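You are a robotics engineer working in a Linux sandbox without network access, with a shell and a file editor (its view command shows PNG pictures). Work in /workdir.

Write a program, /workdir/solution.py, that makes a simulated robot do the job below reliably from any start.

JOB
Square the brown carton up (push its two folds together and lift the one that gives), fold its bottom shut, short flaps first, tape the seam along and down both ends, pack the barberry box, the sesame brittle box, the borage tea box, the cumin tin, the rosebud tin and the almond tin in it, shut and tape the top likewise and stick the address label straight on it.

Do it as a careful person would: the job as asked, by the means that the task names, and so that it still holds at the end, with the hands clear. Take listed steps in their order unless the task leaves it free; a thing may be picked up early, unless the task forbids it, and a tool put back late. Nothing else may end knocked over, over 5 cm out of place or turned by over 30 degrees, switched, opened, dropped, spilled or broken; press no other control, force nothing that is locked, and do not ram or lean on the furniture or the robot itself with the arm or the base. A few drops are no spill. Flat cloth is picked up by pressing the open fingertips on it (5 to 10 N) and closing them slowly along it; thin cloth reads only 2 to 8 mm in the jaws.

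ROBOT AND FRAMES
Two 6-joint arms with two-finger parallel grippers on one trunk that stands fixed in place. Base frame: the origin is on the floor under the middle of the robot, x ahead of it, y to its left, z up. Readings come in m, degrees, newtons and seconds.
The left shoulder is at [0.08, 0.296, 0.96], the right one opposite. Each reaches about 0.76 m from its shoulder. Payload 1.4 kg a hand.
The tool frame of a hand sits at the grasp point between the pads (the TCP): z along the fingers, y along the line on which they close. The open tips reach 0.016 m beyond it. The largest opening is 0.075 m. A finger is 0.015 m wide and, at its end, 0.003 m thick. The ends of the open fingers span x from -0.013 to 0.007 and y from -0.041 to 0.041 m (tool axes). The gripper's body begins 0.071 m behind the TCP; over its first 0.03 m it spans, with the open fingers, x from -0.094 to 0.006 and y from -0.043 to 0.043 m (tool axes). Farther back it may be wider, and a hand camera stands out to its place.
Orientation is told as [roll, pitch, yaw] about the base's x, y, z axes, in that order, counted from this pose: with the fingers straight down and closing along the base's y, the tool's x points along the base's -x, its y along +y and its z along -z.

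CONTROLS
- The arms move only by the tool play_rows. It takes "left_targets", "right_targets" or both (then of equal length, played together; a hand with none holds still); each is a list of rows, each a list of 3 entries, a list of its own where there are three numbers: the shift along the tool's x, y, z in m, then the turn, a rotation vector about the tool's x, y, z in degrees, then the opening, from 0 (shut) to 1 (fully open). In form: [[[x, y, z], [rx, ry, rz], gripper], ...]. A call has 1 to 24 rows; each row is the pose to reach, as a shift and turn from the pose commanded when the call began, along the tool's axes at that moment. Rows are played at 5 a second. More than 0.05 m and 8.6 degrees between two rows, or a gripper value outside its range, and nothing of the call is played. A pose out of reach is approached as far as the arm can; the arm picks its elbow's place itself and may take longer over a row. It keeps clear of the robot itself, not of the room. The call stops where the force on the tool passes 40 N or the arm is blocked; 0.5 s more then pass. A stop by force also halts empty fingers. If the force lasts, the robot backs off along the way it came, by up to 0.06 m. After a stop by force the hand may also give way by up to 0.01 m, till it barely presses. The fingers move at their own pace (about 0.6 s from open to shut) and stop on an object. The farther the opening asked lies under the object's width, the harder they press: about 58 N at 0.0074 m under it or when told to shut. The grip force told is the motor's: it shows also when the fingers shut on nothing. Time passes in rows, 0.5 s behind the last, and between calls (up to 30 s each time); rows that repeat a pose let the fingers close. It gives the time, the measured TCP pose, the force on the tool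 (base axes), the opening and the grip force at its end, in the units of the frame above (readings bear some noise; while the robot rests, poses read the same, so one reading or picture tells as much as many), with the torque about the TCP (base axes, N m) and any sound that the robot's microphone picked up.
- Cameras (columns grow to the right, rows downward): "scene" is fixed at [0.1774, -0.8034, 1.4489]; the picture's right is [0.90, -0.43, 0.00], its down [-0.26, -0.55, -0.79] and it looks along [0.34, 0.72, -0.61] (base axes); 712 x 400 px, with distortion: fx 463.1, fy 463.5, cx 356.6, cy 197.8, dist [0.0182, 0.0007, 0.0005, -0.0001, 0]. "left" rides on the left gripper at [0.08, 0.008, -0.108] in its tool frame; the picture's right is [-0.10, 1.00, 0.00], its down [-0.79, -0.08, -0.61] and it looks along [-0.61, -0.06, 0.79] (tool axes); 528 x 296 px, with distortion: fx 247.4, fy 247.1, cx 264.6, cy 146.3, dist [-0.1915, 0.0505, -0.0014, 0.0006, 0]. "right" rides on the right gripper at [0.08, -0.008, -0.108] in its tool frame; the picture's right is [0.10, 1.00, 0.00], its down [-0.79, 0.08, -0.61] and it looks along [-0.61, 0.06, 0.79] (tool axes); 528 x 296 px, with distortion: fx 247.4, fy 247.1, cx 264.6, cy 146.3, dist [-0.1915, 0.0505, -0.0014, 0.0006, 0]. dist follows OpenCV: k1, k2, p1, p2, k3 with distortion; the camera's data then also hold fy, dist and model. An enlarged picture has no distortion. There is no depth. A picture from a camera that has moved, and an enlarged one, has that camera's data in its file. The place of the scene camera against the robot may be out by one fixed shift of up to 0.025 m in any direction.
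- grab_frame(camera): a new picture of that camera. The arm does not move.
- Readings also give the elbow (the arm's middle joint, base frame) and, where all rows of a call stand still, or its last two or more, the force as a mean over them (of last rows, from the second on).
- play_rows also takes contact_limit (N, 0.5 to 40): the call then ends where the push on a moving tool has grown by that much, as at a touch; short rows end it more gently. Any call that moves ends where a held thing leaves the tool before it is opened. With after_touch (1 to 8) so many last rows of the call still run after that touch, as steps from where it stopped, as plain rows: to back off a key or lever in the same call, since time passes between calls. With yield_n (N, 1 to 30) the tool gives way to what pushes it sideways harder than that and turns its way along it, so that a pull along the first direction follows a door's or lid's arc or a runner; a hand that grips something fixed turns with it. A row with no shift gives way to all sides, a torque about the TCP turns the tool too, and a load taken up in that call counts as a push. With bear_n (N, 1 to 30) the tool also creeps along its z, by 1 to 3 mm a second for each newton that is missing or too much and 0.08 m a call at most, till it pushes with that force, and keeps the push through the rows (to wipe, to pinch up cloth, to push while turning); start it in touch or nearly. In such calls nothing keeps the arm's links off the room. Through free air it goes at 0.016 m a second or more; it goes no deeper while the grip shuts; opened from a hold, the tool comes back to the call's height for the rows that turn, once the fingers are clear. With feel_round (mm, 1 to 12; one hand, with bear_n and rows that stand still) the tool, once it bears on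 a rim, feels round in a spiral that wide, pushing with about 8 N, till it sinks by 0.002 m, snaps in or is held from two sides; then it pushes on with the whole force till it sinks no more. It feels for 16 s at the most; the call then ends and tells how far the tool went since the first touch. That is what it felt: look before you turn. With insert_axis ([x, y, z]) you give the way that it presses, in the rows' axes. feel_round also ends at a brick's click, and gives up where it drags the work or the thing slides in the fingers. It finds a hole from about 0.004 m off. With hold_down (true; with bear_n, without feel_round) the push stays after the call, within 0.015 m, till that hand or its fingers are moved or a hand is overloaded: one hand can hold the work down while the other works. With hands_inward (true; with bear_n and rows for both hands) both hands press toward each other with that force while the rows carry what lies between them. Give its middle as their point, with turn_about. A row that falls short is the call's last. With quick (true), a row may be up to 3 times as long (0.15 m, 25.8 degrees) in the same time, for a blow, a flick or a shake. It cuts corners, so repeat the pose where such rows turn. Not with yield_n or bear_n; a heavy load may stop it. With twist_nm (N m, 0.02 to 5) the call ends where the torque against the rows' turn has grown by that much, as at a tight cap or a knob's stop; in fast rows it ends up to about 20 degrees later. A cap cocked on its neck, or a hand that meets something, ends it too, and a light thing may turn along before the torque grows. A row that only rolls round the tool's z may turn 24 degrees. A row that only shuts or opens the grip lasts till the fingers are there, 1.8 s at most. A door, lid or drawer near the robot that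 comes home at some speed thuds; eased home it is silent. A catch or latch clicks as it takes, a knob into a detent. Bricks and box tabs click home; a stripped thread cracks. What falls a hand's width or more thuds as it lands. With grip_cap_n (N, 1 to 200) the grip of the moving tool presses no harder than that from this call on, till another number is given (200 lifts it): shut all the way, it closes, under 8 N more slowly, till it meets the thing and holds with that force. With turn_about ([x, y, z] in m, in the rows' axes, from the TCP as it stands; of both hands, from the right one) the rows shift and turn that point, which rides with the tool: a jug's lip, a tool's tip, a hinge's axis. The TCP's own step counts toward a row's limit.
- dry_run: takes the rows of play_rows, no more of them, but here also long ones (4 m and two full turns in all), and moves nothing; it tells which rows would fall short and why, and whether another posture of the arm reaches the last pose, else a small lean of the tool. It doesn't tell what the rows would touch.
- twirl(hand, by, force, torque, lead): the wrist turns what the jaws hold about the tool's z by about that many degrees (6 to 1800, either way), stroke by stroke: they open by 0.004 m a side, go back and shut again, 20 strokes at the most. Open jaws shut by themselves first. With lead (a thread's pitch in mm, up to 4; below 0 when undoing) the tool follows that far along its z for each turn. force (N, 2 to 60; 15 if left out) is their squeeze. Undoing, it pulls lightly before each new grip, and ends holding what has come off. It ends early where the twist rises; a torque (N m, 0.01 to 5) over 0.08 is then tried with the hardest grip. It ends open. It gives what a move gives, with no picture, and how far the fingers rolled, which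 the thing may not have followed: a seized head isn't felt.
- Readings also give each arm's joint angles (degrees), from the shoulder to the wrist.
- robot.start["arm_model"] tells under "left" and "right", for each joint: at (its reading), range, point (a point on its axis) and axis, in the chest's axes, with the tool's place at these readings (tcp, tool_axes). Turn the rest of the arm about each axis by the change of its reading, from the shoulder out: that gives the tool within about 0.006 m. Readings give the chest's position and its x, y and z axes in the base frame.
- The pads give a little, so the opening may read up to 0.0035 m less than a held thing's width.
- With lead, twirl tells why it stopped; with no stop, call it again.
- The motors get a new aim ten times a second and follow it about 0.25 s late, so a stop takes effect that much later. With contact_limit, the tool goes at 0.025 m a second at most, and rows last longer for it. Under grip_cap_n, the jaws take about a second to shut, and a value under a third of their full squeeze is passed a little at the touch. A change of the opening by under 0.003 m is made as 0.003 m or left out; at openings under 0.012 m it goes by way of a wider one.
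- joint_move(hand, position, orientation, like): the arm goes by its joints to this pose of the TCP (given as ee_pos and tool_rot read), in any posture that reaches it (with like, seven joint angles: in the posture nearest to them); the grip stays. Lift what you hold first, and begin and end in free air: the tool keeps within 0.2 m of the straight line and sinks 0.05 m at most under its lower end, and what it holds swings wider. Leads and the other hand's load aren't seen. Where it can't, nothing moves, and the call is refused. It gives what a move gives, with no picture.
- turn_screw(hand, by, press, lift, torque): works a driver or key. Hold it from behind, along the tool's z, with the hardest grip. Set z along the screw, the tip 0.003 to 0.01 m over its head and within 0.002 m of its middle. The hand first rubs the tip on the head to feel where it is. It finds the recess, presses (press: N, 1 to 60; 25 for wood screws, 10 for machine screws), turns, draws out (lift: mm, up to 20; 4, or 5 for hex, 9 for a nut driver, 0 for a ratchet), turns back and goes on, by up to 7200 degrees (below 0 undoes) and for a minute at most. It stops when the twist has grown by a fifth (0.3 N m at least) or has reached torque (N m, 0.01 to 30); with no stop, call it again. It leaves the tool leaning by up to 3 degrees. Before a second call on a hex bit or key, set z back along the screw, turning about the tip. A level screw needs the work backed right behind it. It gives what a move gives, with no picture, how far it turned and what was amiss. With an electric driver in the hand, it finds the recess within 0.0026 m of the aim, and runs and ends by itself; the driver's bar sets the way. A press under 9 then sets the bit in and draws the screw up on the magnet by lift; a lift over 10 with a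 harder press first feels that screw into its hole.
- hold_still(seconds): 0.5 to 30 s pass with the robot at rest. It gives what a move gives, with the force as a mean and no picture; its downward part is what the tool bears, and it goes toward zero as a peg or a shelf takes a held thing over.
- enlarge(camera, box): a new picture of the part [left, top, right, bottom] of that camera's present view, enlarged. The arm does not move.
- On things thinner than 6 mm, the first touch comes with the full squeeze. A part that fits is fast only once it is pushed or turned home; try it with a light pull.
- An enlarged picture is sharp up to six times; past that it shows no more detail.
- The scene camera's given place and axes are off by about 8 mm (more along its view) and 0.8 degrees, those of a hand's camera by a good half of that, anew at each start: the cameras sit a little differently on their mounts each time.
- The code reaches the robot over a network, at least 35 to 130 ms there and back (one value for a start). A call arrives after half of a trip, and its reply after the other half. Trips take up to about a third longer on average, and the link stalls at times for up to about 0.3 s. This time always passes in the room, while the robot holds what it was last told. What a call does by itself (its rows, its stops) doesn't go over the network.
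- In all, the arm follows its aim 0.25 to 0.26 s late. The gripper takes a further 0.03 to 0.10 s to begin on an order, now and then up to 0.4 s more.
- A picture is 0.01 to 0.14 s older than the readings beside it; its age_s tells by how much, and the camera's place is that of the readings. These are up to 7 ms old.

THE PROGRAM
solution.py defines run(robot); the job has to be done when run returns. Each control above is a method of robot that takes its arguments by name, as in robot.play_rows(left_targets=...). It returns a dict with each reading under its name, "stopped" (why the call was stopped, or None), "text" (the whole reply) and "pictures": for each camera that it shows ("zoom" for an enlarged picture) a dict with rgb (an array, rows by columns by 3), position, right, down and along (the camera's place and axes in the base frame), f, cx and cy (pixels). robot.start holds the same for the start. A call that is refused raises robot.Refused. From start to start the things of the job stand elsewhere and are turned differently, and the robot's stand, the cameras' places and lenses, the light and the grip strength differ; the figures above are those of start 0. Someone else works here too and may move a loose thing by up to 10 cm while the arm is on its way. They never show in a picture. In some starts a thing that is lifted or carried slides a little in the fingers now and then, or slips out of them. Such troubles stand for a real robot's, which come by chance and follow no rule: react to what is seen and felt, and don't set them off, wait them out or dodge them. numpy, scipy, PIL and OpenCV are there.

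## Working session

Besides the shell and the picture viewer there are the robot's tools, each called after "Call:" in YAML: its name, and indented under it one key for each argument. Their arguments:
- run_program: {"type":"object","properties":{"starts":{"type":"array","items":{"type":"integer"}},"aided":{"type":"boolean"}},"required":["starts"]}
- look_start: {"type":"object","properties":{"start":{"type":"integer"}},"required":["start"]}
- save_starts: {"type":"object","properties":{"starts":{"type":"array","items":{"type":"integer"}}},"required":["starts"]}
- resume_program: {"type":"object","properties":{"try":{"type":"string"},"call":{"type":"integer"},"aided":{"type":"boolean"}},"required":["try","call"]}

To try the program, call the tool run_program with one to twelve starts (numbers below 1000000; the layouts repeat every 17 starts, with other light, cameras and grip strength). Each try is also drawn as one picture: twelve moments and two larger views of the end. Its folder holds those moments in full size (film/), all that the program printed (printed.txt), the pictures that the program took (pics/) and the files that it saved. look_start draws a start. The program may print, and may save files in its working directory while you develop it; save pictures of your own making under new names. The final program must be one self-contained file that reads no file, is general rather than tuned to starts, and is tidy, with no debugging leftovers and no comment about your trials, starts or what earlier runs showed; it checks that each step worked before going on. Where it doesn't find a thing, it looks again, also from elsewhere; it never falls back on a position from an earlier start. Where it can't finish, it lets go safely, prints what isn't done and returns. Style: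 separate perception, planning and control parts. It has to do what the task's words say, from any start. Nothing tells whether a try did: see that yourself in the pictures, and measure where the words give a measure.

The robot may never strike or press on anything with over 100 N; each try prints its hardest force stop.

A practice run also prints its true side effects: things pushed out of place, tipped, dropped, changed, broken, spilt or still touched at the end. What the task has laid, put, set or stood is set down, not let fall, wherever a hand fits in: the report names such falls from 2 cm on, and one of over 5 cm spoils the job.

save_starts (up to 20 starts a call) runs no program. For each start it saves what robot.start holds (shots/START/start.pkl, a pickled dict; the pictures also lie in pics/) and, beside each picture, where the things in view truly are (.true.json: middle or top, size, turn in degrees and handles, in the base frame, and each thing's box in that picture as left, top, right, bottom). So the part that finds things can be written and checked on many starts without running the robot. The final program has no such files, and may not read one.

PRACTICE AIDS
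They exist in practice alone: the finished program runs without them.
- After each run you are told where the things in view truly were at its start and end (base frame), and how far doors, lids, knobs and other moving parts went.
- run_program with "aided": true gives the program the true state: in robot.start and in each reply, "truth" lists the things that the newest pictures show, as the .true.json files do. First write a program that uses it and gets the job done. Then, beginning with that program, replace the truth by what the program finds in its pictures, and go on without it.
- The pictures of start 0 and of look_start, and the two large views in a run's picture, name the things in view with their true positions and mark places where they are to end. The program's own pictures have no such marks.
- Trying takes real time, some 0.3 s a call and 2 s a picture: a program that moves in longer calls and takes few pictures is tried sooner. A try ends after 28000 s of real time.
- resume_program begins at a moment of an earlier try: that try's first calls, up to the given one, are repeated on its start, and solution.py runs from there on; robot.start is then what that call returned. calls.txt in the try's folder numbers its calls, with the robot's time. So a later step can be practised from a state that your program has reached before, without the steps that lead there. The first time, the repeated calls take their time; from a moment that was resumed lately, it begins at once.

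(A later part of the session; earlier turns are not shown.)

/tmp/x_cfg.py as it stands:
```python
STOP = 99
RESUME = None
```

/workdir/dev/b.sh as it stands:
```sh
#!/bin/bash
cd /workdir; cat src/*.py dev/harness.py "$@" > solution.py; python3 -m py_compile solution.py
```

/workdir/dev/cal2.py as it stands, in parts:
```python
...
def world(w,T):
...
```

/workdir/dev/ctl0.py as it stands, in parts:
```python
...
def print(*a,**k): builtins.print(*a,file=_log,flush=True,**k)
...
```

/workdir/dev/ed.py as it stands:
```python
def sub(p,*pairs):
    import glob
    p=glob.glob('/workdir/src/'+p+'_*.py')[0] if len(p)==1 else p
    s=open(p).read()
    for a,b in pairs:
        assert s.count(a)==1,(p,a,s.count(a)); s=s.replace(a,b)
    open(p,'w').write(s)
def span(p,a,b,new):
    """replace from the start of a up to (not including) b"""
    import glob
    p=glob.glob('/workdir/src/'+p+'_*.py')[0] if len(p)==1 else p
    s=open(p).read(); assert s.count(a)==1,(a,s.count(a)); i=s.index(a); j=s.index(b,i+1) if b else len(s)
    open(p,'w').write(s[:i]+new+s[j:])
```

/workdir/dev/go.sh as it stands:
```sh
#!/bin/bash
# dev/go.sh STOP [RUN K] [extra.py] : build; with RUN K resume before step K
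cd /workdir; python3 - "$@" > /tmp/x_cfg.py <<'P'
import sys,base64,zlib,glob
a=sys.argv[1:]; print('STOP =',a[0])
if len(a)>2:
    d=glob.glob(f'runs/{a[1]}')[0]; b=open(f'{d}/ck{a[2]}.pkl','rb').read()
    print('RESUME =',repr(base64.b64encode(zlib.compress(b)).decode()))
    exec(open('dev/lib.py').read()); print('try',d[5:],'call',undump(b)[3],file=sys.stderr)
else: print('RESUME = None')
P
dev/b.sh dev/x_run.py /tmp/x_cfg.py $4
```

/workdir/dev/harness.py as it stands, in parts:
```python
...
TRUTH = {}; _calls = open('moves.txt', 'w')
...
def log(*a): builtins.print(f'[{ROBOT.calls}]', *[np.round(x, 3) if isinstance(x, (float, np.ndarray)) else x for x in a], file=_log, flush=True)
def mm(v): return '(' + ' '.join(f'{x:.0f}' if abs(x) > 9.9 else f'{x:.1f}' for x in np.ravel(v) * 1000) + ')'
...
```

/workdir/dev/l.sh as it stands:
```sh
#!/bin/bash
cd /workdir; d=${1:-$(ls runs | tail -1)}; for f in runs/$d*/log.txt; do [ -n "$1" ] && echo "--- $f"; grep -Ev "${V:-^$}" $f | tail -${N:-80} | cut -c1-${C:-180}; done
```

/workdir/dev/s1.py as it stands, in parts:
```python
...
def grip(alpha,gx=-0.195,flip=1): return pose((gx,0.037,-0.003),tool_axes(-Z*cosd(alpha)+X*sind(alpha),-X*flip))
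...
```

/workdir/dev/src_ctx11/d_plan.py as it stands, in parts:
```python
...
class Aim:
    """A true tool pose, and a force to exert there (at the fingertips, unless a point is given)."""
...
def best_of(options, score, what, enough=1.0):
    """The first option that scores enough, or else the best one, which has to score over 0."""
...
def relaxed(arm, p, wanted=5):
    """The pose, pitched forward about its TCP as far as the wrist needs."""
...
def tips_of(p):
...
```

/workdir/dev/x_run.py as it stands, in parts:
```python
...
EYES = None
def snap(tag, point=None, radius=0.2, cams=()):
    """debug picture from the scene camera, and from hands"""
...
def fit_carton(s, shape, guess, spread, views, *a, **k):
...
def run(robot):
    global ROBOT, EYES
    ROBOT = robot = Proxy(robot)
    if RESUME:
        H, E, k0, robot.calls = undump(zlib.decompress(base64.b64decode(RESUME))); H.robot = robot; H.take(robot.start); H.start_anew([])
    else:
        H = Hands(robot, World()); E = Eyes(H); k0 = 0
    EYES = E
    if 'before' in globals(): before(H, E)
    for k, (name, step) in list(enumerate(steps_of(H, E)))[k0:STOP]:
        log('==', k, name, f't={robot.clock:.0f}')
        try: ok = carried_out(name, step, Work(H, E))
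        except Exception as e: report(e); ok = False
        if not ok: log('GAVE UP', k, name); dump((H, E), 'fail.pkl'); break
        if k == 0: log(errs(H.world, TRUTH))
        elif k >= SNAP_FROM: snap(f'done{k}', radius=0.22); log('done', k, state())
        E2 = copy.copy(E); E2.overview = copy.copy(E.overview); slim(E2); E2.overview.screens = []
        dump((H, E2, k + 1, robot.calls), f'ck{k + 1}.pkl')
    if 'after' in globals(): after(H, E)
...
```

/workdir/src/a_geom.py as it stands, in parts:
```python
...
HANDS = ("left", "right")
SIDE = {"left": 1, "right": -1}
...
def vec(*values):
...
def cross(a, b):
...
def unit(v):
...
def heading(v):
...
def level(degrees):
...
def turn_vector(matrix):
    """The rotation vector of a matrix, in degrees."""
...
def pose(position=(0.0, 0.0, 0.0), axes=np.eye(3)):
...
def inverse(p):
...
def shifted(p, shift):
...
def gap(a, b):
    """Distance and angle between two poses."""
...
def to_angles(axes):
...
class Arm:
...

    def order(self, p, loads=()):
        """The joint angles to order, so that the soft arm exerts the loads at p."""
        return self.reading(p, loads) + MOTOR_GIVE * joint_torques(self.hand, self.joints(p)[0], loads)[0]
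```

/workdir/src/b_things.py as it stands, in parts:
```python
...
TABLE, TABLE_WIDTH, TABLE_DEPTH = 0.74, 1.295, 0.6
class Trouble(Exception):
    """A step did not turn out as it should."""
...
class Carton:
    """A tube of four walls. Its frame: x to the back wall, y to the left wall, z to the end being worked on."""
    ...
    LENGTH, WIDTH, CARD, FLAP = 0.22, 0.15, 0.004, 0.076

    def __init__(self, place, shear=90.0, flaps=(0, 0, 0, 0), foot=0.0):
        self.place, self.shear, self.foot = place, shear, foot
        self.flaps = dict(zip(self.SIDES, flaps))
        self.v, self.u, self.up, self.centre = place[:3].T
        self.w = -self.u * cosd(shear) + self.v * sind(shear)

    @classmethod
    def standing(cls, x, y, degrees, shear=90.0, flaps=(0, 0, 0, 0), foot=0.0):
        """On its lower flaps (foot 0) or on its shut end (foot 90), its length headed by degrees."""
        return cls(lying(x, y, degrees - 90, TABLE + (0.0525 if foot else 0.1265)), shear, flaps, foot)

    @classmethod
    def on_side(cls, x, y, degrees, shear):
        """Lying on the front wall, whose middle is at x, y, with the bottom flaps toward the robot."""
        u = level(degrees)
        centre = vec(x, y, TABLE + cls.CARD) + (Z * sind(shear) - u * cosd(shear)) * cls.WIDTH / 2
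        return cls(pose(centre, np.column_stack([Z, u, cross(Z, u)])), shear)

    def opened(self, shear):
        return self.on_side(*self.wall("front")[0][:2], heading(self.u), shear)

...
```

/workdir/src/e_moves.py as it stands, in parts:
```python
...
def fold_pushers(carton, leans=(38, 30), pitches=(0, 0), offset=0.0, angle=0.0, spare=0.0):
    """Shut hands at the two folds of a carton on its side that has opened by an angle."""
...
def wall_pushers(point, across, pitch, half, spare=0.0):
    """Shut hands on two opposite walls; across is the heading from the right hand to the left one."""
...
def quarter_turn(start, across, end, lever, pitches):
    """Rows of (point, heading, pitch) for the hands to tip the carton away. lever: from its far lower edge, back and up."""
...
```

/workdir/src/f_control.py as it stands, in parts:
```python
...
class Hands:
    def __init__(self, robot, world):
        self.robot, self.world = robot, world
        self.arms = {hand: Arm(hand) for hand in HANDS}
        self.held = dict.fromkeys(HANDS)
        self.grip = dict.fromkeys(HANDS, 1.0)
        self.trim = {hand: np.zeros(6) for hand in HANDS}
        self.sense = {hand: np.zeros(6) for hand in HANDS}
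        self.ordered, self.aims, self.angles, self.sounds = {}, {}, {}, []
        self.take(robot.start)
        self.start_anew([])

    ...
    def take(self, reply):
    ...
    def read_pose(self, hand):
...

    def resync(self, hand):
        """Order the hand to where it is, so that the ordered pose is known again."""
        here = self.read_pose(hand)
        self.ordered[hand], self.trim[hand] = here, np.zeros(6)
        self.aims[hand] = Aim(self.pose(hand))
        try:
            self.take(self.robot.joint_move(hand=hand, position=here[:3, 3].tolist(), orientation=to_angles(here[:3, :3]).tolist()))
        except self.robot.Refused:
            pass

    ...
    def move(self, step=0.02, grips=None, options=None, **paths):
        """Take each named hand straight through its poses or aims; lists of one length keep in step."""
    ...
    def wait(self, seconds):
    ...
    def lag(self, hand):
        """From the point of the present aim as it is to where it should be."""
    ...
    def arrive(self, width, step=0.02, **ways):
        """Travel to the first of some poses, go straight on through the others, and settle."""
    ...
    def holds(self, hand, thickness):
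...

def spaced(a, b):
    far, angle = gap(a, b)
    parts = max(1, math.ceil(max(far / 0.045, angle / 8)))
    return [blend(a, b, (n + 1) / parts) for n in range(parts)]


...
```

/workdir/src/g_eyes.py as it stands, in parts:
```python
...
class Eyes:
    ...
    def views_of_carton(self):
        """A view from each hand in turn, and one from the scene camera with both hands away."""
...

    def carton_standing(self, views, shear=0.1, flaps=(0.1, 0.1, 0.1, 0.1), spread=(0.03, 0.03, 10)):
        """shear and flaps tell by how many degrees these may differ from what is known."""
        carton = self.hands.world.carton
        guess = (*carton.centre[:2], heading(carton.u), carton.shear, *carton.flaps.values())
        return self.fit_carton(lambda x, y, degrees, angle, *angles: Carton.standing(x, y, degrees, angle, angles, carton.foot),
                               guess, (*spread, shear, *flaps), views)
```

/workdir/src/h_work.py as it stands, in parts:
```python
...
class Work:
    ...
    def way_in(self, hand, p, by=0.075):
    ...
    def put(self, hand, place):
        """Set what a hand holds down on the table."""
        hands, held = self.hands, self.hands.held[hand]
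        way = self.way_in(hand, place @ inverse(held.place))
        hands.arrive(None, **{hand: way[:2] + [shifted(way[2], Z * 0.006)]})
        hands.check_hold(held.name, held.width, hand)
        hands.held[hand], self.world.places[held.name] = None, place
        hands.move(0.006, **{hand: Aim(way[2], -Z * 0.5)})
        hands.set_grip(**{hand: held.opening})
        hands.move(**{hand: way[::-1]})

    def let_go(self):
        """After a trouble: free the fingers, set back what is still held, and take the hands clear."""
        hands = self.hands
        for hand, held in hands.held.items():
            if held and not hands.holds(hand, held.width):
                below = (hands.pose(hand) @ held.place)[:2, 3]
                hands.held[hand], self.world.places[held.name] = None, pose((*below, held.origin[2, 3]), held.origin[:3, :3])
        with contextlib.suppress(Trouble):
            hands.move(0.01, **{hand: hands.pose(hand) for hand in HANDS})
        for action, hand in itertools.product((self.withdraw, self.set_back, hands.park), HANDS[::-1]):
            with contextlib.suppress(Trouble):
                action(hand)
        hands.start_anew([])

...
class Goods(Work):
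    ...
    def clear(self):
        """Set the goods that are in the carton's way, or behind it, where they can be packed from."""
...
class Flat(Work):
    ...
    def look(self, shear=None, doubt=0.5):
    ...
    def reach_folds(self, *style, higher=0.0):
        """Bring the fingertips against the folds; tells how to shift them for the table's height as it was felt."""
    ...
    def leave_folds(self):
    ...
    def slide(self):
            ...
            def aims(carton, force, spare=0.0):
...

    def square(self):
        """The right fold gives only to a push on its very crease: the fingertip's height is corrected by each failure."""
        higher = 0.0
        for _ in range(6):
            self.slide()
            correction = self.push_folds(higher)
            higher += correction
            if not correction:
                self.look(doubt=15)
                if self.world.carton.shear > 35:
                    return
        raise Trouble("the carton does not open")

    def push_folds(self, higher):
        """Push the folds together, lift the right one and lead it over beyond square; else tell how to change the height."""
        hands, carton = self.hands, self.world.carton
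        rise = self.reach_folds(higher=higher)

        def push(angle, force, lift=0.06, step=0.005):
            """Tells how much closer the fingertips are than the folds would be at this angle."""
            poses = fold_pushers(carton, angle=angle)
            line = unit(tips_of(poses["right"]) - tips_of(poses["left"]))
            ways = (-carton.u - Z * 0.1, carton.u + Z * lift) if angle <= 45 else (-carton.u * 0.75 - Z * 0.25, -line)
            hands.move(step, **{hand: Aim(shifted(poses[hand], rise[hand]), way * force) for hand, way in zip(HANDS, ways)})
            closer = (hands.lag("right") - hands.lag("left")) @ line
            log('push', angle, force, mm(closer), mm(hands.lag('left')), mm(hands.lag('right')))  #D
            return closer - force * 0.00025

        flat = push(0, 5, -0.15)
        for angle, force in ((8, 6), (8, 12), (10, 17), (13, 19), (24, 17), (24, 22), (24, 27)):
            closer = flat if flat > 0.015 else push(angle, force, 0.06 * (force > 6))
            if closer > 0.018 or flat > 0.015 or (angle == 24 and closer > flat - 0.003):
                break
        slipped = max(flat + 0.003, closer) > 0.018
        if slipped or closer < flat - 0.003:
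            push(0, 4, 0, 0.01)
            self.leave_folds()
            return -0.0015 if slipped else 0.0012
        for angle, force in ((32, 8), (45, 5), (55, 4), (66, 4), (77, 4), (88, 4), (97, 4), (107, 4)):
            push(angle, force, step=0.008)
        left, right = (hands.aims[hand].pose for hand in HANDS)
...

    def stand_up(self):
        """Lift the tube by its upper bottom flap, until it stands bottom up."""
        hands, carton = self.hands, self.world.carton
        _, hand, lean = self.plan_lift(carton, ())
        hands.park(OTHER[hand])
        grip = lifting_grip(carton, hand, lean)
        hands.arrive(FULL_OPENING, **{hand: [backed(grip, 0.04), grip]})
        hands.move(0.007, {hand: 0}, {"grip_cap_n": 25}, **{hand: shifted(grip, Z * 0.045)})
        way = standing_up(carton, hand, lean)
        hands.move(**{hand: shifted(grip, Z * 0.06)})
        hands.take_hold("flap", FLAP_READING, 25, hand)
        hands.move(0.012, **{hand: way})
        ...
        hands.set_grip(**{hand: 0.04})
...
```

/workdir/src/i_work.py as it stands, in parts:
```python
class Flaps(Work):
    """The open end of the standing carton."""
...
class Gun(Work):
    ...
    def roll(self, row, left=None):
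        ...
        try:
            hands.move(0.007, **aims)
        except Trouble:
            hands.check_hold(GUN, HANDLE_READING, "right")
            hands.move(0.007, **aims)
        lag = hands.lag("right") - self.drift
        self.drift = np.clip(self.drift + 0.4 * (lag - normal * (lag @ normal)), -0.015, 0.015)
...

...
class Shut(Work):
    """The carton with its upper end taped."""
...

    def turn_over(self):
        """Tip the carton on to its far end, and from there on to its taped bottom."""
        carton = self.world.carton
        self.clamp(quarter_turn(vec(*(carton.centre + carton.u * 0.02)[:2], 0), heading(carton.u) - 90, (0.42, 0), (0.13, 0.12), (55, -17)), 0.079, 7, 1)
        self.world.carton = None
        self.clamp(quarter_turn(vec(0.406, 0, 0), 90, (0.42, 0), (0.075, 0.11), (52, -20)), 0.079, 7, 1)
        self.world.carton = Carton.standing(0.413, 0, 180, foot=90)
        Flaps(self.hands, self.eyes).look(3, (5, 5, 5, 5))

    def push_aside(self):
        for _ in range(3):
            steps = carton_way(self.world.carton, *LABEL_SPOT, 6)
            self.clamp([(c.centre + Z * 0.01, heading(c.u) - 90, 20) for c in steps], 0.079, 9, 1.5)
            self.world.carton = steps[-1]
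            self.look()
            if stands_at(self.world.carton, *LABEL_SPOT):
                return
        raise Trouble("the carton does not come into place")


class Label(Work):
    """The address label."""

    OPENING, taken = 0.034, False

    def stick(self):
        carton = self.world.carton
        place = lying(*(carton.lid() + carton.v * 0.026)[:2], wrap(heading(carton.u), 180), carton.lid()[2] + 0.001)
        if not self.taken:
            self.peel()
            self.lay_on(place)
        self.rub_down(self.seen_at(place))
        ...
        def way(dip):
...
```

```bash
cd /workdir && cat > /tmp/a.py <<'P'
import glob,re
for f in sorted(glob.glob('runs/08[58]_start*/log.txt')):
    out=[];cur=None
    for l in open(f):
        if '== 4' in l: break
        m=re.search(r'push (\d+) (\d+) \(([-\d.]+)\)',l)
        if m:
            a,F,c=map(float,m.groups())
            if (a,F)==(0,5): cur=[]; out.append(cur)
            if a<=32 and F>4: cur.append(f'{c-F*.25:.0f}')
    print(f[5:15], ' | '.join(' '.join(c) for c in out[:3]))
P
python3 /tmp/a.py; for s in 0 4 1 3 5 7; do echo "-- $s"; awk '/done 4/{p=1} /== 6/{p=0} p' runs/088_start$s/log.txt | head -9 | cut -c1-150; done; python3 dev/v.py '088_start[04]' 'snap_0[45]*' 0.6
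```

```text
085_start0 
085_start1 
085_start2 4 4 4 4 3 -3 -2 -2 | 4 4 4 6 6 13 8
085_start3 3 3 3 3 5 10 7
085_start4 5 4 4 4 5 11 8
085_start5 4 3 4 4 5 10 6
088_start0 4 3 3 2 1 -4 -3 -3 | 3 2 2 4 4 11 9
088_start1 4 4 4 5 5 11 8
088_start3 4 3 3 3 2 -4 -3 -4 | 3 3 4 5 6 12 10
088_start4 5 4 5 4 5 12 9
088_start5 4 4 4 5 5 11 7
088_start6 2 2 2 2 1 -5 -4 | 2 2 3 5 7 97 | 2 2 6 99
088_start7 5 4 4 4 3 -2 -2 -2 | 5 4 5 6 6 15 11
088_start8 4 4 4 5 6 19 | 4 4 5 5 7 100 | 3 3 54
-- 0
[478] done 4 C(461 3.0 911) y-30 t90 sh87 b:90,90,90,90 t:-1,1,2,0
[478] == 5 turn the carton over t=906
[486] clamp ['(2.6 -0.5 -17)', '(3.6 0.2 -12)']
[496] clamp ['(11 -0.8 -16)', '(7.0 -0.1 -15)']
[506] FAIL Trouble('the carton is not as it should be') turn_over:2557>look:2205>carton_standing:1799>fit_carton:2779>fit_carton:1777
[509] state C(520 6.0 857) y92 t87 sh87 b:90,90,90,90 t:-1,1,2,2
[520] clamp ['(9.1 34 -28)', '(8.7 -31 -34)']
[528] STOP stopped in row 1 (right hand): the force on the tool passed its limit at 45 N (the readings are from after the stop); the commanded pose is
[530] FAIL Trouble('a move ended early (stopped in row 1 (right hand): the force on the tool passed its limit at 45 N (the readings are from after the
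-- 4
[449] done 4 C(455 -2.0 911) y-32 t90 sh87 b:90,90,90,90 t:-1,0,2,1
[449] == 5 turn the carton over t=834
[457] clamp ['(2.0 1.0 -21)', '(0.9 -0.0 -13)']
[467] clamp ['(9.3 0.2 -15)', '(12 0.2 -13)']
[478] FAIL Trouble('the carton is not as it should be') turn_over:2557>look:2205>carton_standing:1799>fit_carton:2779>fit_carton:1777
[481] state C(480 -3.0 925) y91 t87 sh87 b:90,90,90,90 t:-1,1,2,-0
[492] clamp ['(4.0 -1.4 -13)', '(4.9 -2.4 -11)']
[501] clamp ['(12 1.5 -13)', '(6.9 -0.2 -8.8)']
[512] FAIL Trouble('the carton is not as it should be') turn_over:2557>look:2205>carton_standing:1799>fit_carton:2779>fit_carton:1777
-- 1
[446] done 4 C(463 9.0 911) y-30 t90 sh87 b:90,90,90,90 t:-1,0,2,0
[446] == 5 turn the carton over t=788
[453] clamp ['(1.4 1.7 -18)', '(4.1 1.4 -16)']
[462] clamp ['(18 0.6 -26)', '(12 0.1 -27)']
[473] FIT (408 -0.9) [180.3  92.5   1.8  -0.7   2.2   1.8] moved (-5.2 -0.9) n474 s0.93 err (-4.7 -5.8 0.5) 0.3d
[474] done 5 C(416 5.0 748) y-180 t90 sh87 b:90,90,90,90 t:-1,1,2,2
-- 3
[448] done 4 C(473 5.0 911) y-30 t90 sh87 b:90,90,90,90 t:-1,0,2,0
[448] == 5 turn the carton over t=794
[456] clamp ['(-0.7 0.8 -6.1)', '(2.5 0.6 0.5)']
[466] clamp ['(7.6 -0.4 -11)', '(4.0 -0.2 -15)']
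[477] FIT (425 0.8) [179.3  92.5   1.5  -1.4   0.8   1.3] moved (12 0.8) n487 s0.96 err (-7.4 0.9 0.5) 0.3d
[478] done 5 C(436 0.0 748) y179 t90 sh87 b:90,90,90,90 t:-1,1,1,2
-- 5
[405] done 4 C(455 6.0 911) y-30 t90 sh87 b:90,90,90,90 t:-1,0,2,0
[405] == 5 turn the carton over t=716
[412] clamp ['(0.1 1.1 -3.9)', '(8.7 0.6 -4.7)']
[421] clamp ['(10 1.8 -17)', '(8.7 1.8 -11)']
[432] FIT (412 0.5) [177.8  92.6   1.4  -0.6   1.6   1.6] moved (-1.5 0.5) n455 s0.93 err (-2.0 2.5 0.5) -0.2d
[433] done 5 C(417 -2.0 748) y178 t90 sh87 b:90,90,90,90 t:-1,1,1,1
-- 7
[485] done 4 C(467 -11 911) y-31 t90 sh87 b:90,90,90,90 t:-1,1,2,0
[485] == 5 turn the carton over t=852
[493] clamp ['(1.9 0.3 -17)', '(3.5 -0.2 -14)']
[503] clamp ['(8.1 1.6 -11)', '(1.5 1.7 -5.4)']
[514] FIT (414 -1.6) [177.6  92.6   1.3  -0.8   2.6   0.5] moved (1.2 -1.6) n492 s0.97 err (-4.6 6.4 0.5) 0.6d
[515] done 5 C(423 -8.0 748) y177 t90 sh87 b:90,90,90,90 t:-1,1,2,1
10 pictures
```

View /workdir/view/a.png

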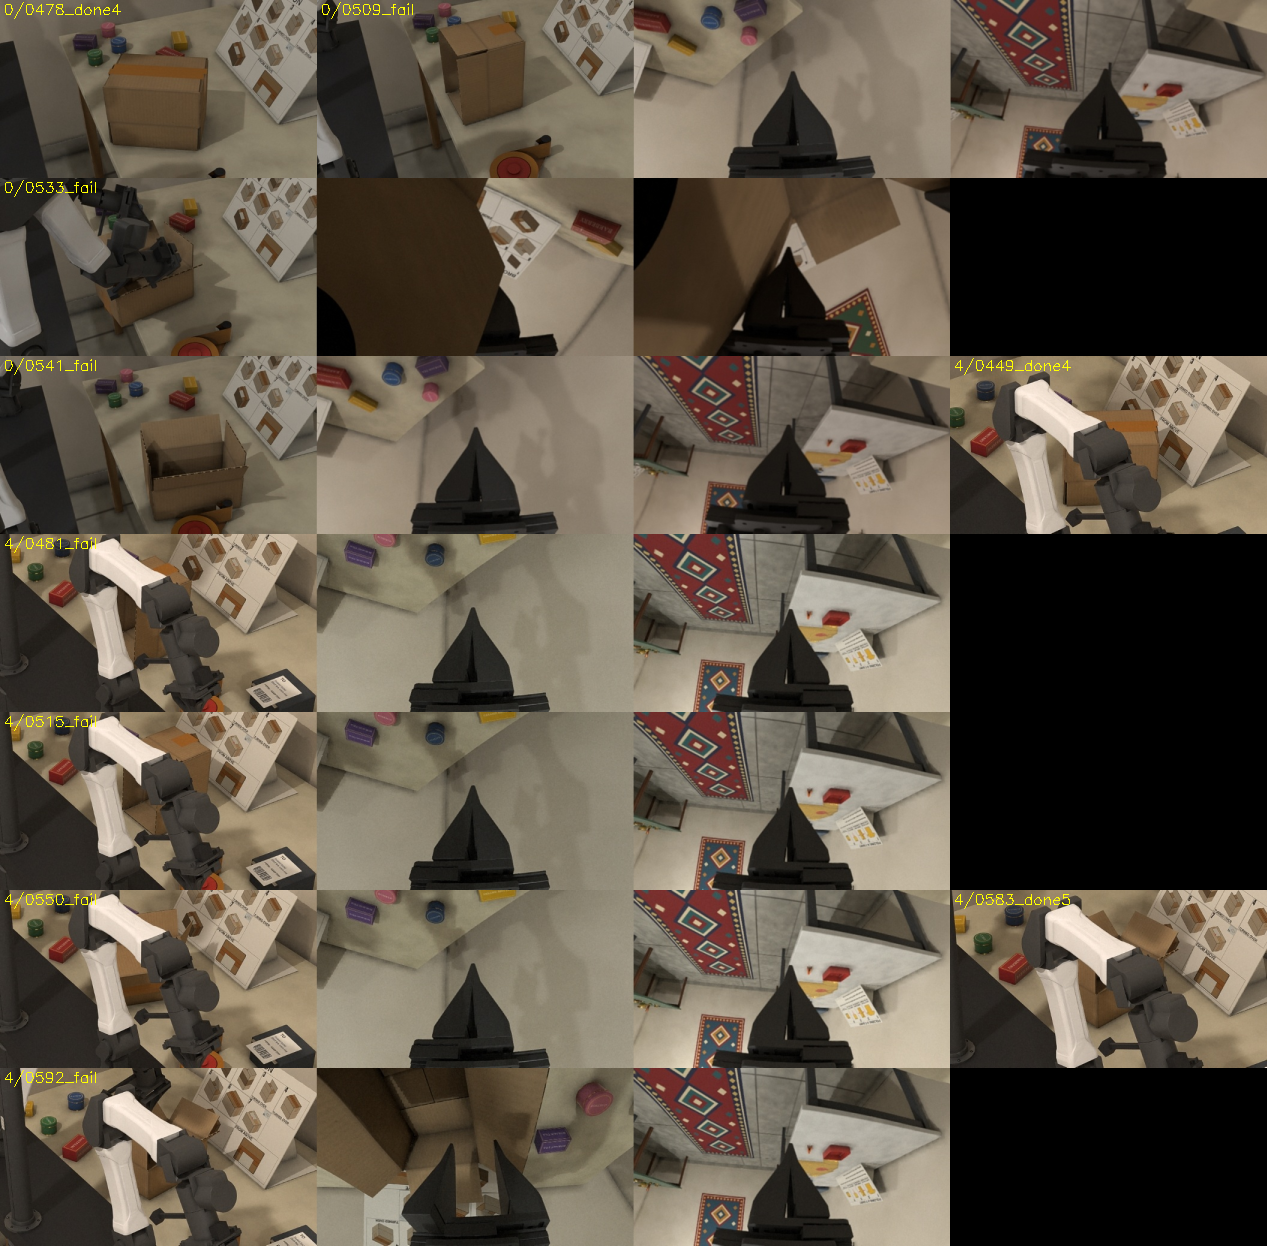

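```bash
cd /workdir && sed -n '/^class Fit/,/^def fit_thing/p' src/c_see.py; N=12 V='SPOT|FIT' dev/l.sh 088_start5 | head -8; grep -n -B6 -A8 "left the tool" runs/088_start5/moves.txt | cut -c1-130 | head -24;  grep -B3 -A5 "left the tool" runs/088_start[78]/moves.txt | cut -c17-130; grep -A8 "left the tool" runs/088_start[78]/log.txt | grep -v FAIL | cut -c17-130 | head -20
```

```text
class Fit:
    """A shape, solids(values), fitted to its outline in some views. spread is how far the guess may be off."""

    def __init__(self, solids, guess, spread, views, reaches=(0.03, 0.015, 0.008, 0.005), others=()):
        guess, spread = np.asarray(guess, float), np.asarray(spread, float)
        x = np.zeros(len(guess))
        ranges = [max(0.1, np.linalg.norm(view.local(corners_of(solids(guess)).mean(0)))) for view in views]
        for reach in reaches:
            shape = solids(guess + x * spread)
            rows = [outline(view, shape, int(np.clip(reach / far * view.focal[0], 3, 60)), others) for view, far in zip(views, ranges)]
            found = [r[r[:, 6] > 0] for r in rows]

            def residuals(y):
                corners = corners_of(solids(guess + y * spread))
                return np.concatenate([misses(view, corners, r) * far for view, r, far in zip(views, found, ranges)])

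            x, doubt = robust_fit(residuals, x, reach * 300, weight=0.05)
        self.values, self.doubt = guess + x * spread, doubt * spread
        self.count = int(np.sum(np.abs(residuals(x)) < 3))
        self.share = self.count / max(1, sum(map(len, rows)))

    def good(self, share=0.55, count=25):
        return self.share >= share and self.count >= count


def shift_and_turn(place, values):
    return turned_about(shifted(place, vec(values[0], values[1], 0)), place[:3, 3] + vec(values[0], values[1], 0), Z, values[2])


def fit_thing(name, place, views, spread=(0.02, 0.02, 20), others=(), **options):
--- runs/088_start5/log.txt
[456] down (-0.2 -1.4 -6.3)
[463] fetch sesame brittle box left 1.0 [0.49  0.525] 0.052
[469] STOP stopped in row 3 (left hand): the held thing left the tool; the commanded pose is now the measured one
[472] FAIL Trouble('a move ended early (stopped in row 3 (left hand): the held thing left the tool; the commanded pose is now the measured one)') pack:1992>fetch:1984>put:1860>move
[475] state C(425 80 748) y-123 t90 sh87 b:90,90,90,90 t:-1,1,1,-0
[491] FAIL Trouble('the sesame brittle box is not to be seen') pack:1990>seek:1762
[494] state C(425 80 748) y-123 t90 sh87 b:90,90,90,90 t:-1,1,1,-0
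358-463 837 pick L5 z0.820 w52.2 g10 
359-464 840 travel L12 z0.826 w51.4 g14 
360-465 842 put L4 z0.776 w51.4 g14 
361-466 843 put L1 z0.776 w51.4 g13 
362-467 843 put L1 z0.776 w51.4 g13 
363-468 844 put L1 z0.775 w51.4 g13 
364:469 846 put L3 z0.766 w47.4 g14 stopped in row 3 (left hand): the held thing left the tool; the commanded pose is now the meas
365-470 847 resync 
366-471 848 resync 
367-472 848 start_anew R1 z1.040 w0.0 g42 
368-476 849 let_go L1 z0.766 w47.4 g15 R1 z1.040 w0.0 g42 
369-477 851 withdraw L6 z0.821 w47.4 g14 
370-478 855 travel L15 z1.042 w47.4 g14 
371-479 856 resync 
372-480 856 resync 
moves.txt-101 163 pick L1 z0.776 w74.9 g0 
moves.txt-102 165 pick L1 z0.778 w53.2 g12 
moves.txt-103 166 pick L3 z0.778 w53.2 g13 
moves.txt:104 168 pick L5 z0.849 w36.1 g0 stopped in row 5 (left hand): the held thing left the tool; the commande
moves.txt-105 169 resync 
moves.txt-106 170 resync 
moves.txt-107 171 start_anew R1 z0.840 w59.7 g0 
moves.txt-111 172 let_go L1 z0.845 w0.4 g0 R1 z0.837 w59.7 g0 
moves.txt-112 176 travel R18 z1.044 w59.7 g0 

moves.txt-104 177 pick L1 z0.773 w68.3 g0 
moves.txt-105 179 pick L1 z0.778 w51.2 g8 
moves.txt-106 180 pick L3 z0.778 w50.5 g13 
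moves.txt:107 183 pick L5 z0.823 w25.1 g0 stopped in row 4 (left hand): the held thing left the tool; the commande
moves.txt-108 184 resync 
moves.txt-109 184 resync 
moves.txt-110 185 start_anew R2 z0.842 w59.7 g0 
moves.txt-114 186 let_go L1 z0.824 w0.0 g27 R1 z0.841 w59.7 g0 
moves.txt-115 189 withdraw L8 z0.889 w0.0 g27 
log.txt:[104] STOP stopped in row 5 (left hand): the held thing left the tool; the commanded pose is now the measu
log.txt-[110] state C(354 55 818) y-85 t0 sh2 b:0,-0,0,0 t:0,-0,0,0
log.txt-[118] SPOT True almo -6,7
log.txt-[119] down (-1.8 -2.1 -3.9)
log.txt-[120] SPOT True almo -7,7
log.txt-[124] fetch almond tin left 0.93 [0.29 0.6 ] 0.054
log.txt-[134] SPOT True bora -7,10,0.7d
log.txt-[135] down (-2.3 1.8 -3.7)
log.txt-[136] SPOT True bora -6,9,1.0d

log.txt:[107] STOP stopped in row 4 (left hand): the held thing left the tool; the commanded pose is now the measu
log.txt-[113] state C(460 125 818) y-90 t0 sh2 b:0,-0,0,0 t:0,-0,0,0
log.txt-[123] SPOT True bora 8,-6,-0.5d
log.txt-[126] SPOT True bora 5,-5,0.5d
log.txt-[129] SPOT True bora 8,-7,-0.9d
log.txt-[130] down (2.7 -4.0 -4.4)
log.txt-[131] SPOT True bora -2,-28,0.3d
log.txt-[135] SPOT True bora 2,-3,0.2d
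log.txt-[138] SPOT True bora 3,-5,1.0d
```

```bash
cd /workdir && python3 - <<'P'
exec(open('dev/ed.py').read())
span('f','    def resync(self, hand):','    def order(self','''    def resync(self):
        """Order the hands to where they are, so that the ordered poses are known again."""
        for hand in HANDS:
            here = self.ordered[hand] = self.read_pose(hand)
            with contextlib.suppress(self.robot.Refused):
                self.take(self.robot.joint_move(hand=hand, position=here[:3, 3].tolist(), orientation=to_angles(here[:3, :3]).tolist()))

    def start_anew(self):
        self.resync()
        self.trim = {hand: np.zeros(6) for hand in HANDS}
        self.aims = {hand: Aim(self.pose(hand)) for hand in HANDS}

    def play(self, rows, grips=None, **options):
        """Play ordered poses, given as one list for each hand that moves. A held thing that only slid does not end this."""
        self.grip.update(grips or {})
        while any(rows.values()):
            count = min(24, max(map(len, rows.values())))
            now = {hand: (poses[:count] + (poses or [self.ordered[hand]])[-1:] * count)[:count] for hand, poses in rows.items()}
            reason = self.send(now, options)
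            if reason:
                log('STOP', reason)  #D
                row = re.search(r"row (\\d+).*left the tool", reason)
                if not (row and self.still_holds()):
                    self.start_anew()
                    raise Trouble(f"a move ended early ({reason})")
                count = int(row[1])
                goals = {**self.ordered, **{hand: poses[count - 1] for hand, poses in now.items()}}
                self.resync()
                self.play({hand: spaced(self.ordered[hand], goal, 0.012) for hand, goal in goals.items()})
            self.ordered.update({hand: poses[count - 1] for hand, poses in now.items()})
            rows = {hand: poses[count:] for hand, poses in rows.items()}

    def send(self, rows, options):
        """One call of play_rows; tells why it ended early, if it did."""
        targets = {}
        for hand, poses in rows.items():
            steps = [inverse(self.ordered[hand]) @ p for p in poses]
            targets[hand + "_targets"] = [[s[:3, 3].tolist(), turn_vector(s).tolist(), float(self.grip[hand])] for s in steps]
        try:
            self.take(self.robot.play_rows(**targets, **options))
        except self.robot.Refused as refusal:
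            raise Trouble(f"a move was refused ({refusal})") from None
        return self.reply["stopped"] or next((line for line in self.reply["text"].splitlines() if "short" in line), None)

    def still_holds(self):
        self.wait(0.6)
        return any(self.held.values()) and all(self.holds(hand, held.width) for hand, held in self.held.items() if held)

''')
sub('f',('self.start_anew([])','self.start_anew()'),
 ('''def spaced(a, b):
    far, angle = gap(a, b)
    parts = max(1, math.ceil(max(far / 0.045, angle / 8)))''','''def spaced(a, b, step=0.045):
    far, angle = gap(a, b)
    parts = max(1, math.ceil(max(far / step, angle / 8)))'''))
sub('h',('hands.start_anew([])','hands.start_anew()'),
 ('''        hands.move(0.006, **{hand: Aim(way[2], -Z * 0.5)})
''','''        with contextlib.suppress(Trouble):
            hands.move(0.006, **{hand: Aim(way[2], -Z * 0.5)})
'''))
sub('dev/x_run.py',('H.start_anew([])','H.start_anew()'))
span('i','        try:\n            hands.move(0.007, **aims)','        lag = hands.lag("right") - self.drift','        hands.move(0.007, **aims)\n')
# squaring
span('h','    def square(self):','    def stand_up','''    def square(self):
        """The right fold gives only to a push on its very crease: the fingertip's height is corrected by each failure."""
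        higher = 0.0008
        for _ in range(6):
            self.slide()
            if self.push_folds(higher):
                self.look(doubt=15)
                if self.world.carton.shear > 35:
                    return
                higher -= 0.0015
            else:
                higher += 0.0012
        raise Trouble("the carton does not open")

    def push_folds(self, higher):
        """Push the folds together, lift the right one and lead it over beyond square; whether the fingertips came closer."""
        hands, carton = self.hands, self.world.carton
        rise = self.reach_folds(higher=higher)

        def push(angle, force, lift=0.06, step=0.005):
            """Tells how much closer the fingertips are than the folds would be at this angle."""
            poses = fold_pushers(carton, angle=angle)
            line = unit(tips_of(poses["right"]) - tips_of(poses["left"]))
            ways = (-carton.u - Z * 0.1, carton.u + Z * lift) if angle <= 45 else (-carton.u * 0.75 - Z * 0.25, -line)
            hands.move(step, **{hand: Aim(shifted(poses[hand], rise[hand]), way * force) for hand, way in zip(HANDS, ways)})
            closer = (hands.lag("right") - hands.lag("left")) @ line
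            log('push', angle, force, mm(closer), mm(hands.lag('left')), mm(hands.lag('right')))  #D
            return closer - force * 0.00025

        flat = push(0, 5, -0.15)
        ramp = ((8, 6), (8, 9), (8, 12), (10, 17), (13, 19), (24, 14), (24, 17), (24, 21), (24, 25))
        if flat < 0.015 and not any(push(angle, force, 0.06 * (force > 6)) > flat + (0.003 if angle < 24 else -0.003) for angle, force in ramp):
            push(0, 4, 0, 0.01)
            self.leave_folds()
            return False
        for angle, force in ((32, 8), (45, 5), (55, 4), (66, 4), (77, 4), (88, 4), (97, 4), (107, 4)):
            push(angle, force, step=0.008)
        left, right = (hands.aims[hand].pose for hand in HANDS)
        hands.move(0.008, left=left, right=shifted(right, (Z - carton.u) * 0.03))
        self.world.carton = carton.opened(52)
        hands.move(left=self.way_in("left", left)[0], right=relaxed(hands.arms["right"], shifted(right, Z * 0.03 - carton.u * 0.13)))
        return True

''')
P
head -16 src/a_geom.py; cat > /tmp/a.py <<'P'
import glob,re
for f in sorted(glob.glob('runs/088_start*/log.txt')):
    L=open(f).read().splitlines(); out=[]
    for i,l in enumerate(L):
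        if 'down (' in l:
            a,b=[re.search(r'SPOT (\w+) (\w+) (-?\d+),(-?\d+)',x) for x in (L[i-1],L[i+1])]
            if a and b: out.append(f"{b[2][:2]}{'' if b[1]=='True' else '!'}{round(((int(a[3])-int(b[3]))**2+(int(a[4])-int(b[4]))**2)**.5)}")
    print(f[9:15],' '.join(out))
P
python3 /tmp/a.py; sed -n '/^class View/,/^def table_colour/p' src/c_see.py | sed -n '/def shows/,/^def /p' | head -14
```

```text
import contextlib
import functools
import itertools
import math

import cv2
import numpy as np
from scipy import ndimage
from scipy.spatial import distance
from scipy.spatial.transform import Rotation

# ======================================================================================
# Geometry
# ======================================================================================

X, Y, Z = np.eye(3)
start0 ta3 bo1 al1 ro0 ba1 ta1
start1 ta3 se4 bo1 ba1 ta0 se1 al1 al1 ba1 bo1 ro1 cu0 cu1 ta0 ta3
start3 ta2 al2 ba1 ta1 se1 al2 ba3 ba0 bo3 bo2 ro2 cu1 ta0 ta2
start4 ta4 se2 bo2 ta1
start5 ta3 al1 ba1 ta1 se2
start6 ta3 ro1 se2
start7 ta5 al1 al1 bo1 cu1 ta0 se1 al1 ba1 bo1 ro2 cu2 ta0 ta1
start8 ta5 bo3 bo23 bo2 se2
    def shows(self, points, *colours):
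        """For each point: whether it is in open view, and whether its pixel has one of the colours."""
        pixels = self.project(points)
        seen = self.within(pixels, 1) & (self.local(points)[:, 2] > 0.03)
        column, row = np.where(seen[:, None], np.rint(pixels), 0).astype(int).T
        seen &= self.open[row, column] > 0
        return seen, seen & (self.classes[row, column] & sum(COLOUR_BIT[c] for c in colours) > 0)


def table_colour(views):
```

```bash
cd /workdir && python3 - <<'P'
exec(open('dev/ed.py').read())
sub('a',('import math\n','import math\nimport re\n'))
sub('b',('''    def opened(self, shear):''','''    @classmethod
    def on_end(cls, x, y, degrees):
        """Half turned over, its taped end facing the given heading."""
        away = level(degrees)
        return cls(pose((x, y, TABLE + cls.LENGTH / 2 + cls.CARD), np.column_stack([cross(Z, away), Z, away])), flaps=(90,) * 4)

    def opened(self, shear):'''))
sub('g',('''    def carton_standing(self''','''    def carton_among(self, views, *guesses):
        """Take the best fitting of some ways that the carton may stand, each given as (shape, x, y, degrees)."""
        fits = []
        for shape, *guess in guesses:
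            with contextlib.suppress(Trouble):
                fits.append((self.fit_carton(shape, guess, (0.03, 0.03, 10), views).count, self.hands.world.carton))
        if not fits:
            raise Trouble("the carton is not as it should be")
        self.hands.world.carton = max(fits, key=lambda fit: fit[0])[1]

    def carton_standing(self'''))
span('i','    def turn_over(self):','    def push_aside','''    def turn_over(self):
        """Tip the carton on to its far end, and from there on to its taped bottom."""
        world, eyes = self.world, self.eyes
        inverted = functools.partial(Carton.standing, flaps=(90,) * 4), 0.42, 0, 180
        on_end, upright = (Carton.on_end, 0.43, 0, 0), (functools.partial(Carton.standing, foot=90), 0.415, 0, 180)
        for _ in range(5):
            if world.carton.foot:
                return Flaps(self.hands, eyes).look(3, (5, 5, 5, 5))
            first = world.carton.up[2] > 0.5
            try:
                self.tip()
            finally:
                world.carton = Carton.on_end(*on_end[1:]) if first else world.carton
            eyes.carton_among(eyes.views_of_carton(), on_end, inverted if first else upright)
        raise Trouble("the carton does not tip over")

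    def tip(self):
        carton = self.world.carton
        if carton.up[2] > 0.5:
            start, across, lever = carton.centre + carton.u * 0.02, heading(carton.u) - 90, (0.134, 0.12)
        else:
            start, across, lever = carton.centre - carton.up * 0.028, heading(carton.up) + 90, (0.08, 0.114)
        ways = [quarter_turn(start, across, (0.42, 0), lever, (pitch, -18)) for pitch in range(55, 20, -5)]

        def ease(rows):
            poses = [wall_pushers(*rows[0], 0.079, spare) for spare in (0.035, 0)]
            return self.ease({hand: [p[hand] for p in poses] for hand in HANDS}, 0, "carton", enough=0.01)

        self.clamp(best_of(ways, ease, "tipping the carton", 0.05), 0.079, 7, 1)

''')
P
cat > /tmp/tr.py <<'P'
def tilt():
    old = dict(TRUTH); TRUTH.clear(); EYES.hands.robot.grab_frame(camera='scene'); t = TRUTH.get('brown carton', {}); s = f"{mm(t.get('centre', [0,0,0]))} " + ' '.join(f'{k}={t[k]}' for k in t if k in ('tilt', 'yaw'))
    TRUTH.update({**old, **TRUTH}); return s
def clamp(self, rows, half, force, lift):
    hands = self.hands
    def aims(row, spare=0.0, force=0.0, lift=0.0):
        return {hand: Aim(p, -SIDE[hand] * level(row[1]) * force + Z * lift) for hand, p in wall_pushers(*row, half, spare).items()}
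    hands.arrive(0, **{hand: [aims(rows[0], spare)[hand].pose for spare in (0.035, 0.008)] for hand in HANDS})
    hands.move(0.008, **aims(rows[0], 0, force))
    log('t', mm(rows[0][0]), [mm(hands.lag(h)) for h in HANDS], tilt())
    for k in range(1, len(rows), 2):
        hands.move(0.011, **{hand: [aims(row, 0, force, lift)[hand] for row in rows[k:k + 2]] for hand in HANDS})
        log('t', mm(rows[k + 1][0]), round(rows[k + 1][2]), [mm(hands.lag(h)) for h in HANDS], tilt()); snap('t', vec(.42, 0, .86), 0.17)
    hands.move(0.008, **aims(rows[-1], 0, force, -1))
    hands.move(0.01, **aims(rows[-1], 0.03)); log('t', tilt())
Shut.clamp = clamp
P
dev/go.sh 6 088_start0 5 /tmp/tr.py
```

```text
try 088_start0 call 478
```

Call:
resume_program:
  try: "088_start0"
  call: 478
  aided: true

```text
start 0: the program ran to its end; ended at 1046 s after 83 calls; force stops 0; side effects: none; picture: runs/089_start0/film.png
truly, at the start (base frame, m): brown carton middle [0.444, 0.068, 0.742], turned -88.0 degrees; barberry box middle [0.397, 0.281, 0.758], turned -3.0 degrees; brown carton inside top [0.399, 0.067, 0.818], turned -88.0 degrees; sesame brittle box middle [0.693, 0.408, 0.755], turned -106.0 degrees; borage tea box middle [0.676, 0.06, 0.76], turned 10.0 degrees; cumin tin middle [0.393, 0.407, 0.759], turned -2.0 degrees; rosebud tin middle [0.495, 0.242, 0.76], turned 177.0 degrees; almond tin middle [0.61, 0.235, 0.76], turned 11.0 degrees; address label middle [0.479, -0.459, 0.815], turned -127.0 degrees; brown carton back bottom flap middle [0.361, -0.085, 0.751], turned to 0.0 degrees (shut 90.0, open 0.0); brown carton right bottom flap middle [0.366, -0.12, 0.744], turned to -0.0 degrees (shut 90.0, open 0.0); brown carton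 front bottom flap middle [0.355, 0.065, 0.742], turned to 0.0 degrees (shut 90.0, open 0.0); brown carton left bottom flap middle [0.357, 0.1, 0.748], turned to 0.0 degrees (shut 90.0, open 0.0); brown carton back wall middle [0.45, -0.081, 0.751], turned to 178.0 degrees (shut 90.0, open 0.0); brown carton left wall middle [0.442, 0.103, 0.748], turned to 2.0 degrees (shut 90.0, open 0.0); brown carton right wall middle [0.451, -0.117, 0.744], turned to 2.0 degrees (shut 90.0, open 0.0)
truly, at the end (base frame, m): brown carton middle [0.415, -0.074, 0.792], turned 177.0 degrees; barberry box middle [0.618, 0.308, 0.758], turned 116.0 degrees; sesame brittle box middle [0.693, 0.408, 0.755], turned -106.0 degrees; borage tea box middle [0.388, 0.523, 0.76], turned -28.0 degrees; cumin tin middle [0.393, 0.407, 0.759], turned -2.0 degrees; rosebud tin middle [0.486, 0.578, 0.76], turned -129.0 degrees; almond tin middle [0.488, 0.453, 0.76], turned 121.0 degrees; address label middle [0.479, -0.459, 0.815], turned -127.0 degrees
truly, parts that move: brown carton back bottom flap turns from 90 (shut) to 0 (open) degrees: 0 at the start, -9.2 to 90.3 on the way, 90.2 at the end; brown carton right bottom flap turns from 90 (shut) to 0 (open) degrees: -0 at the start, -0.4 to 148.4 on the way, 89.9 at the end; brown carton front bottom flap turns from 90 (shut) to 0 (open) degrees: 0 at the start, -1.4 to 90.3 on the way, 90.2 at the end; brown carton left bottom flap turns from 90 (shut) to 0 (open) degrees: 0 at the start, -0.8 to 145.9 on the way, 90 at the end; brown carton back wall turns from 90 (shut) to 0 (open) degrees: 178 at the start, 68.1 to 178 on the way, 92.6 at the end; brown carton left wall turns from 90 (shut) to 0 (open) degrees: 2 at the start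, 2 to 111.9 on the way, 87.4 at the end; brown carton right wall turns from 90 (shut) to 0 (open) degrees: 2 at the start, 2 to 111.9 on the way, 87.4 at the end; brown carton left top flap turns from 90 (shut) to 0 (open) degrees: 0 at the start, -1.4 to 0.2 on the way, -1.3 at the end
```

```bash
cd /workdir && N=40 C=150 dev/l.sh; python3 dev/v.py "$(ls runs | tail -1)" 'snap_*' 0.5
```

```text
[480] == 5 turn the carton over t=908
[486] t (444 6.7 860) ['(-3.4 -4.9 -1.5)', '(2.8 2.4 -0.7)'] (424 -61 866) yaw=-30.0 tilt=90
[488] t (426 5.0 910) 37 ['(-9.7 1.8 -8.0)', '(7.7 -0.4 11)'] (415 -68 897) yaw=-21.0 tilt=83
[491] t (407 3.3 930) 18 ['(-12 0.0 -8.2)', '(7.8 -1.2 4.5)'] (394 -65 902) yaw=134.0 tilt=84
[494] t (389 1.7 934) 0 ['(-2.0 -1.4 0.3)', '(-0.1 -0.3 -0.2)'] (388 -70 911) yaw=177.0 tilt=89
[497] t (370 0.0 934) -18 ['(-2.8 -2.3 0.3)', '(3.1 1.0 -1.3)'] (391 -73 912) yaw=-1.0 tilt=90
[500] t (395 0.0 904) -18 ['(0.7 -0.3 -2.8)', '(4.9 1.0 -0.4)'] (405 -72 878) yaw=7.0 tilt=88
[503] t (420 0.0 874) -18 ['(-0.0 -0.3 -8.5)', '(5.9 0.5 -4.6)'] (423 -71 853) yaw=88.0 tilt=87
[507] t (423 -71 853) yaw=88.0 tilt=87
[516] FIT (422 0.2) [-2.4] moved (-8.3 0.2) n335 s0.63 err (-4.4 -5.7 1.0) -88.0d
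[524] t (394 1.3 854) ['(-3.7 -6.1 -0.1)', '(0.1 1.8 0.5)'] (423 -71 853) yaw=86.0 tilt=87
[526] t (388 1.0 887) 37 ['(-13 2.1 -11)', '(9.9 2.9 11)'] (373 -66 840) yaw=170.0 tilt=81
[529] t (382 0.7 893) 18 ['(-9.0 1.0 -6.9)', '(8.0 2.0 6.2)'] (358 -69 855) yaw=174.0 tilt=86
[532] t (376 0.3 893) 0 ['(2.3 0.2 -0.0)', '(-0.3 0.7 0.7)'] (354 -73 867) yaw=179.0 tilt=91
[535] t (370 0.0 893) -18 ['(3.4 -0.9 -0.9)', '(2.3 1.8 -0.5)'] (384 -73 849) yaw=179.0 tilt=89
[538] t (395 0.0 857) -18 ['(3.9 -0.5 -2.9)', '(3.4 1.6 -1.6)'] (408 -73 814) yaw=178.0 tilt=89
[541] t (420 0.0 820) -18 ['(6.6 1.0 -11)', '(5.1 2.8 -6.1)'] (417 -74 792) yaw=177.0 tilt=90
[545] t (415 -74 792) yaw=177.0 tilt=90
[553] FIT (413 -2.9) [177.9] moved (-1.8 -2.9) n383 s0.83 err (-4.6 -5.8 0.5) 0.9d
[560] FIT (413 -2.0) [176.5  92.1   1.   -0.8   1.1   1.8] moved (-0.3 0.9) n461 s0.92 err (-4.0 -5.0 0.5) -0.5d
[561] done 5 C(419 3.0 748) y177 t90 sh87 b:90,90,90,90 t:-1,1,2,1
13 pictures
```

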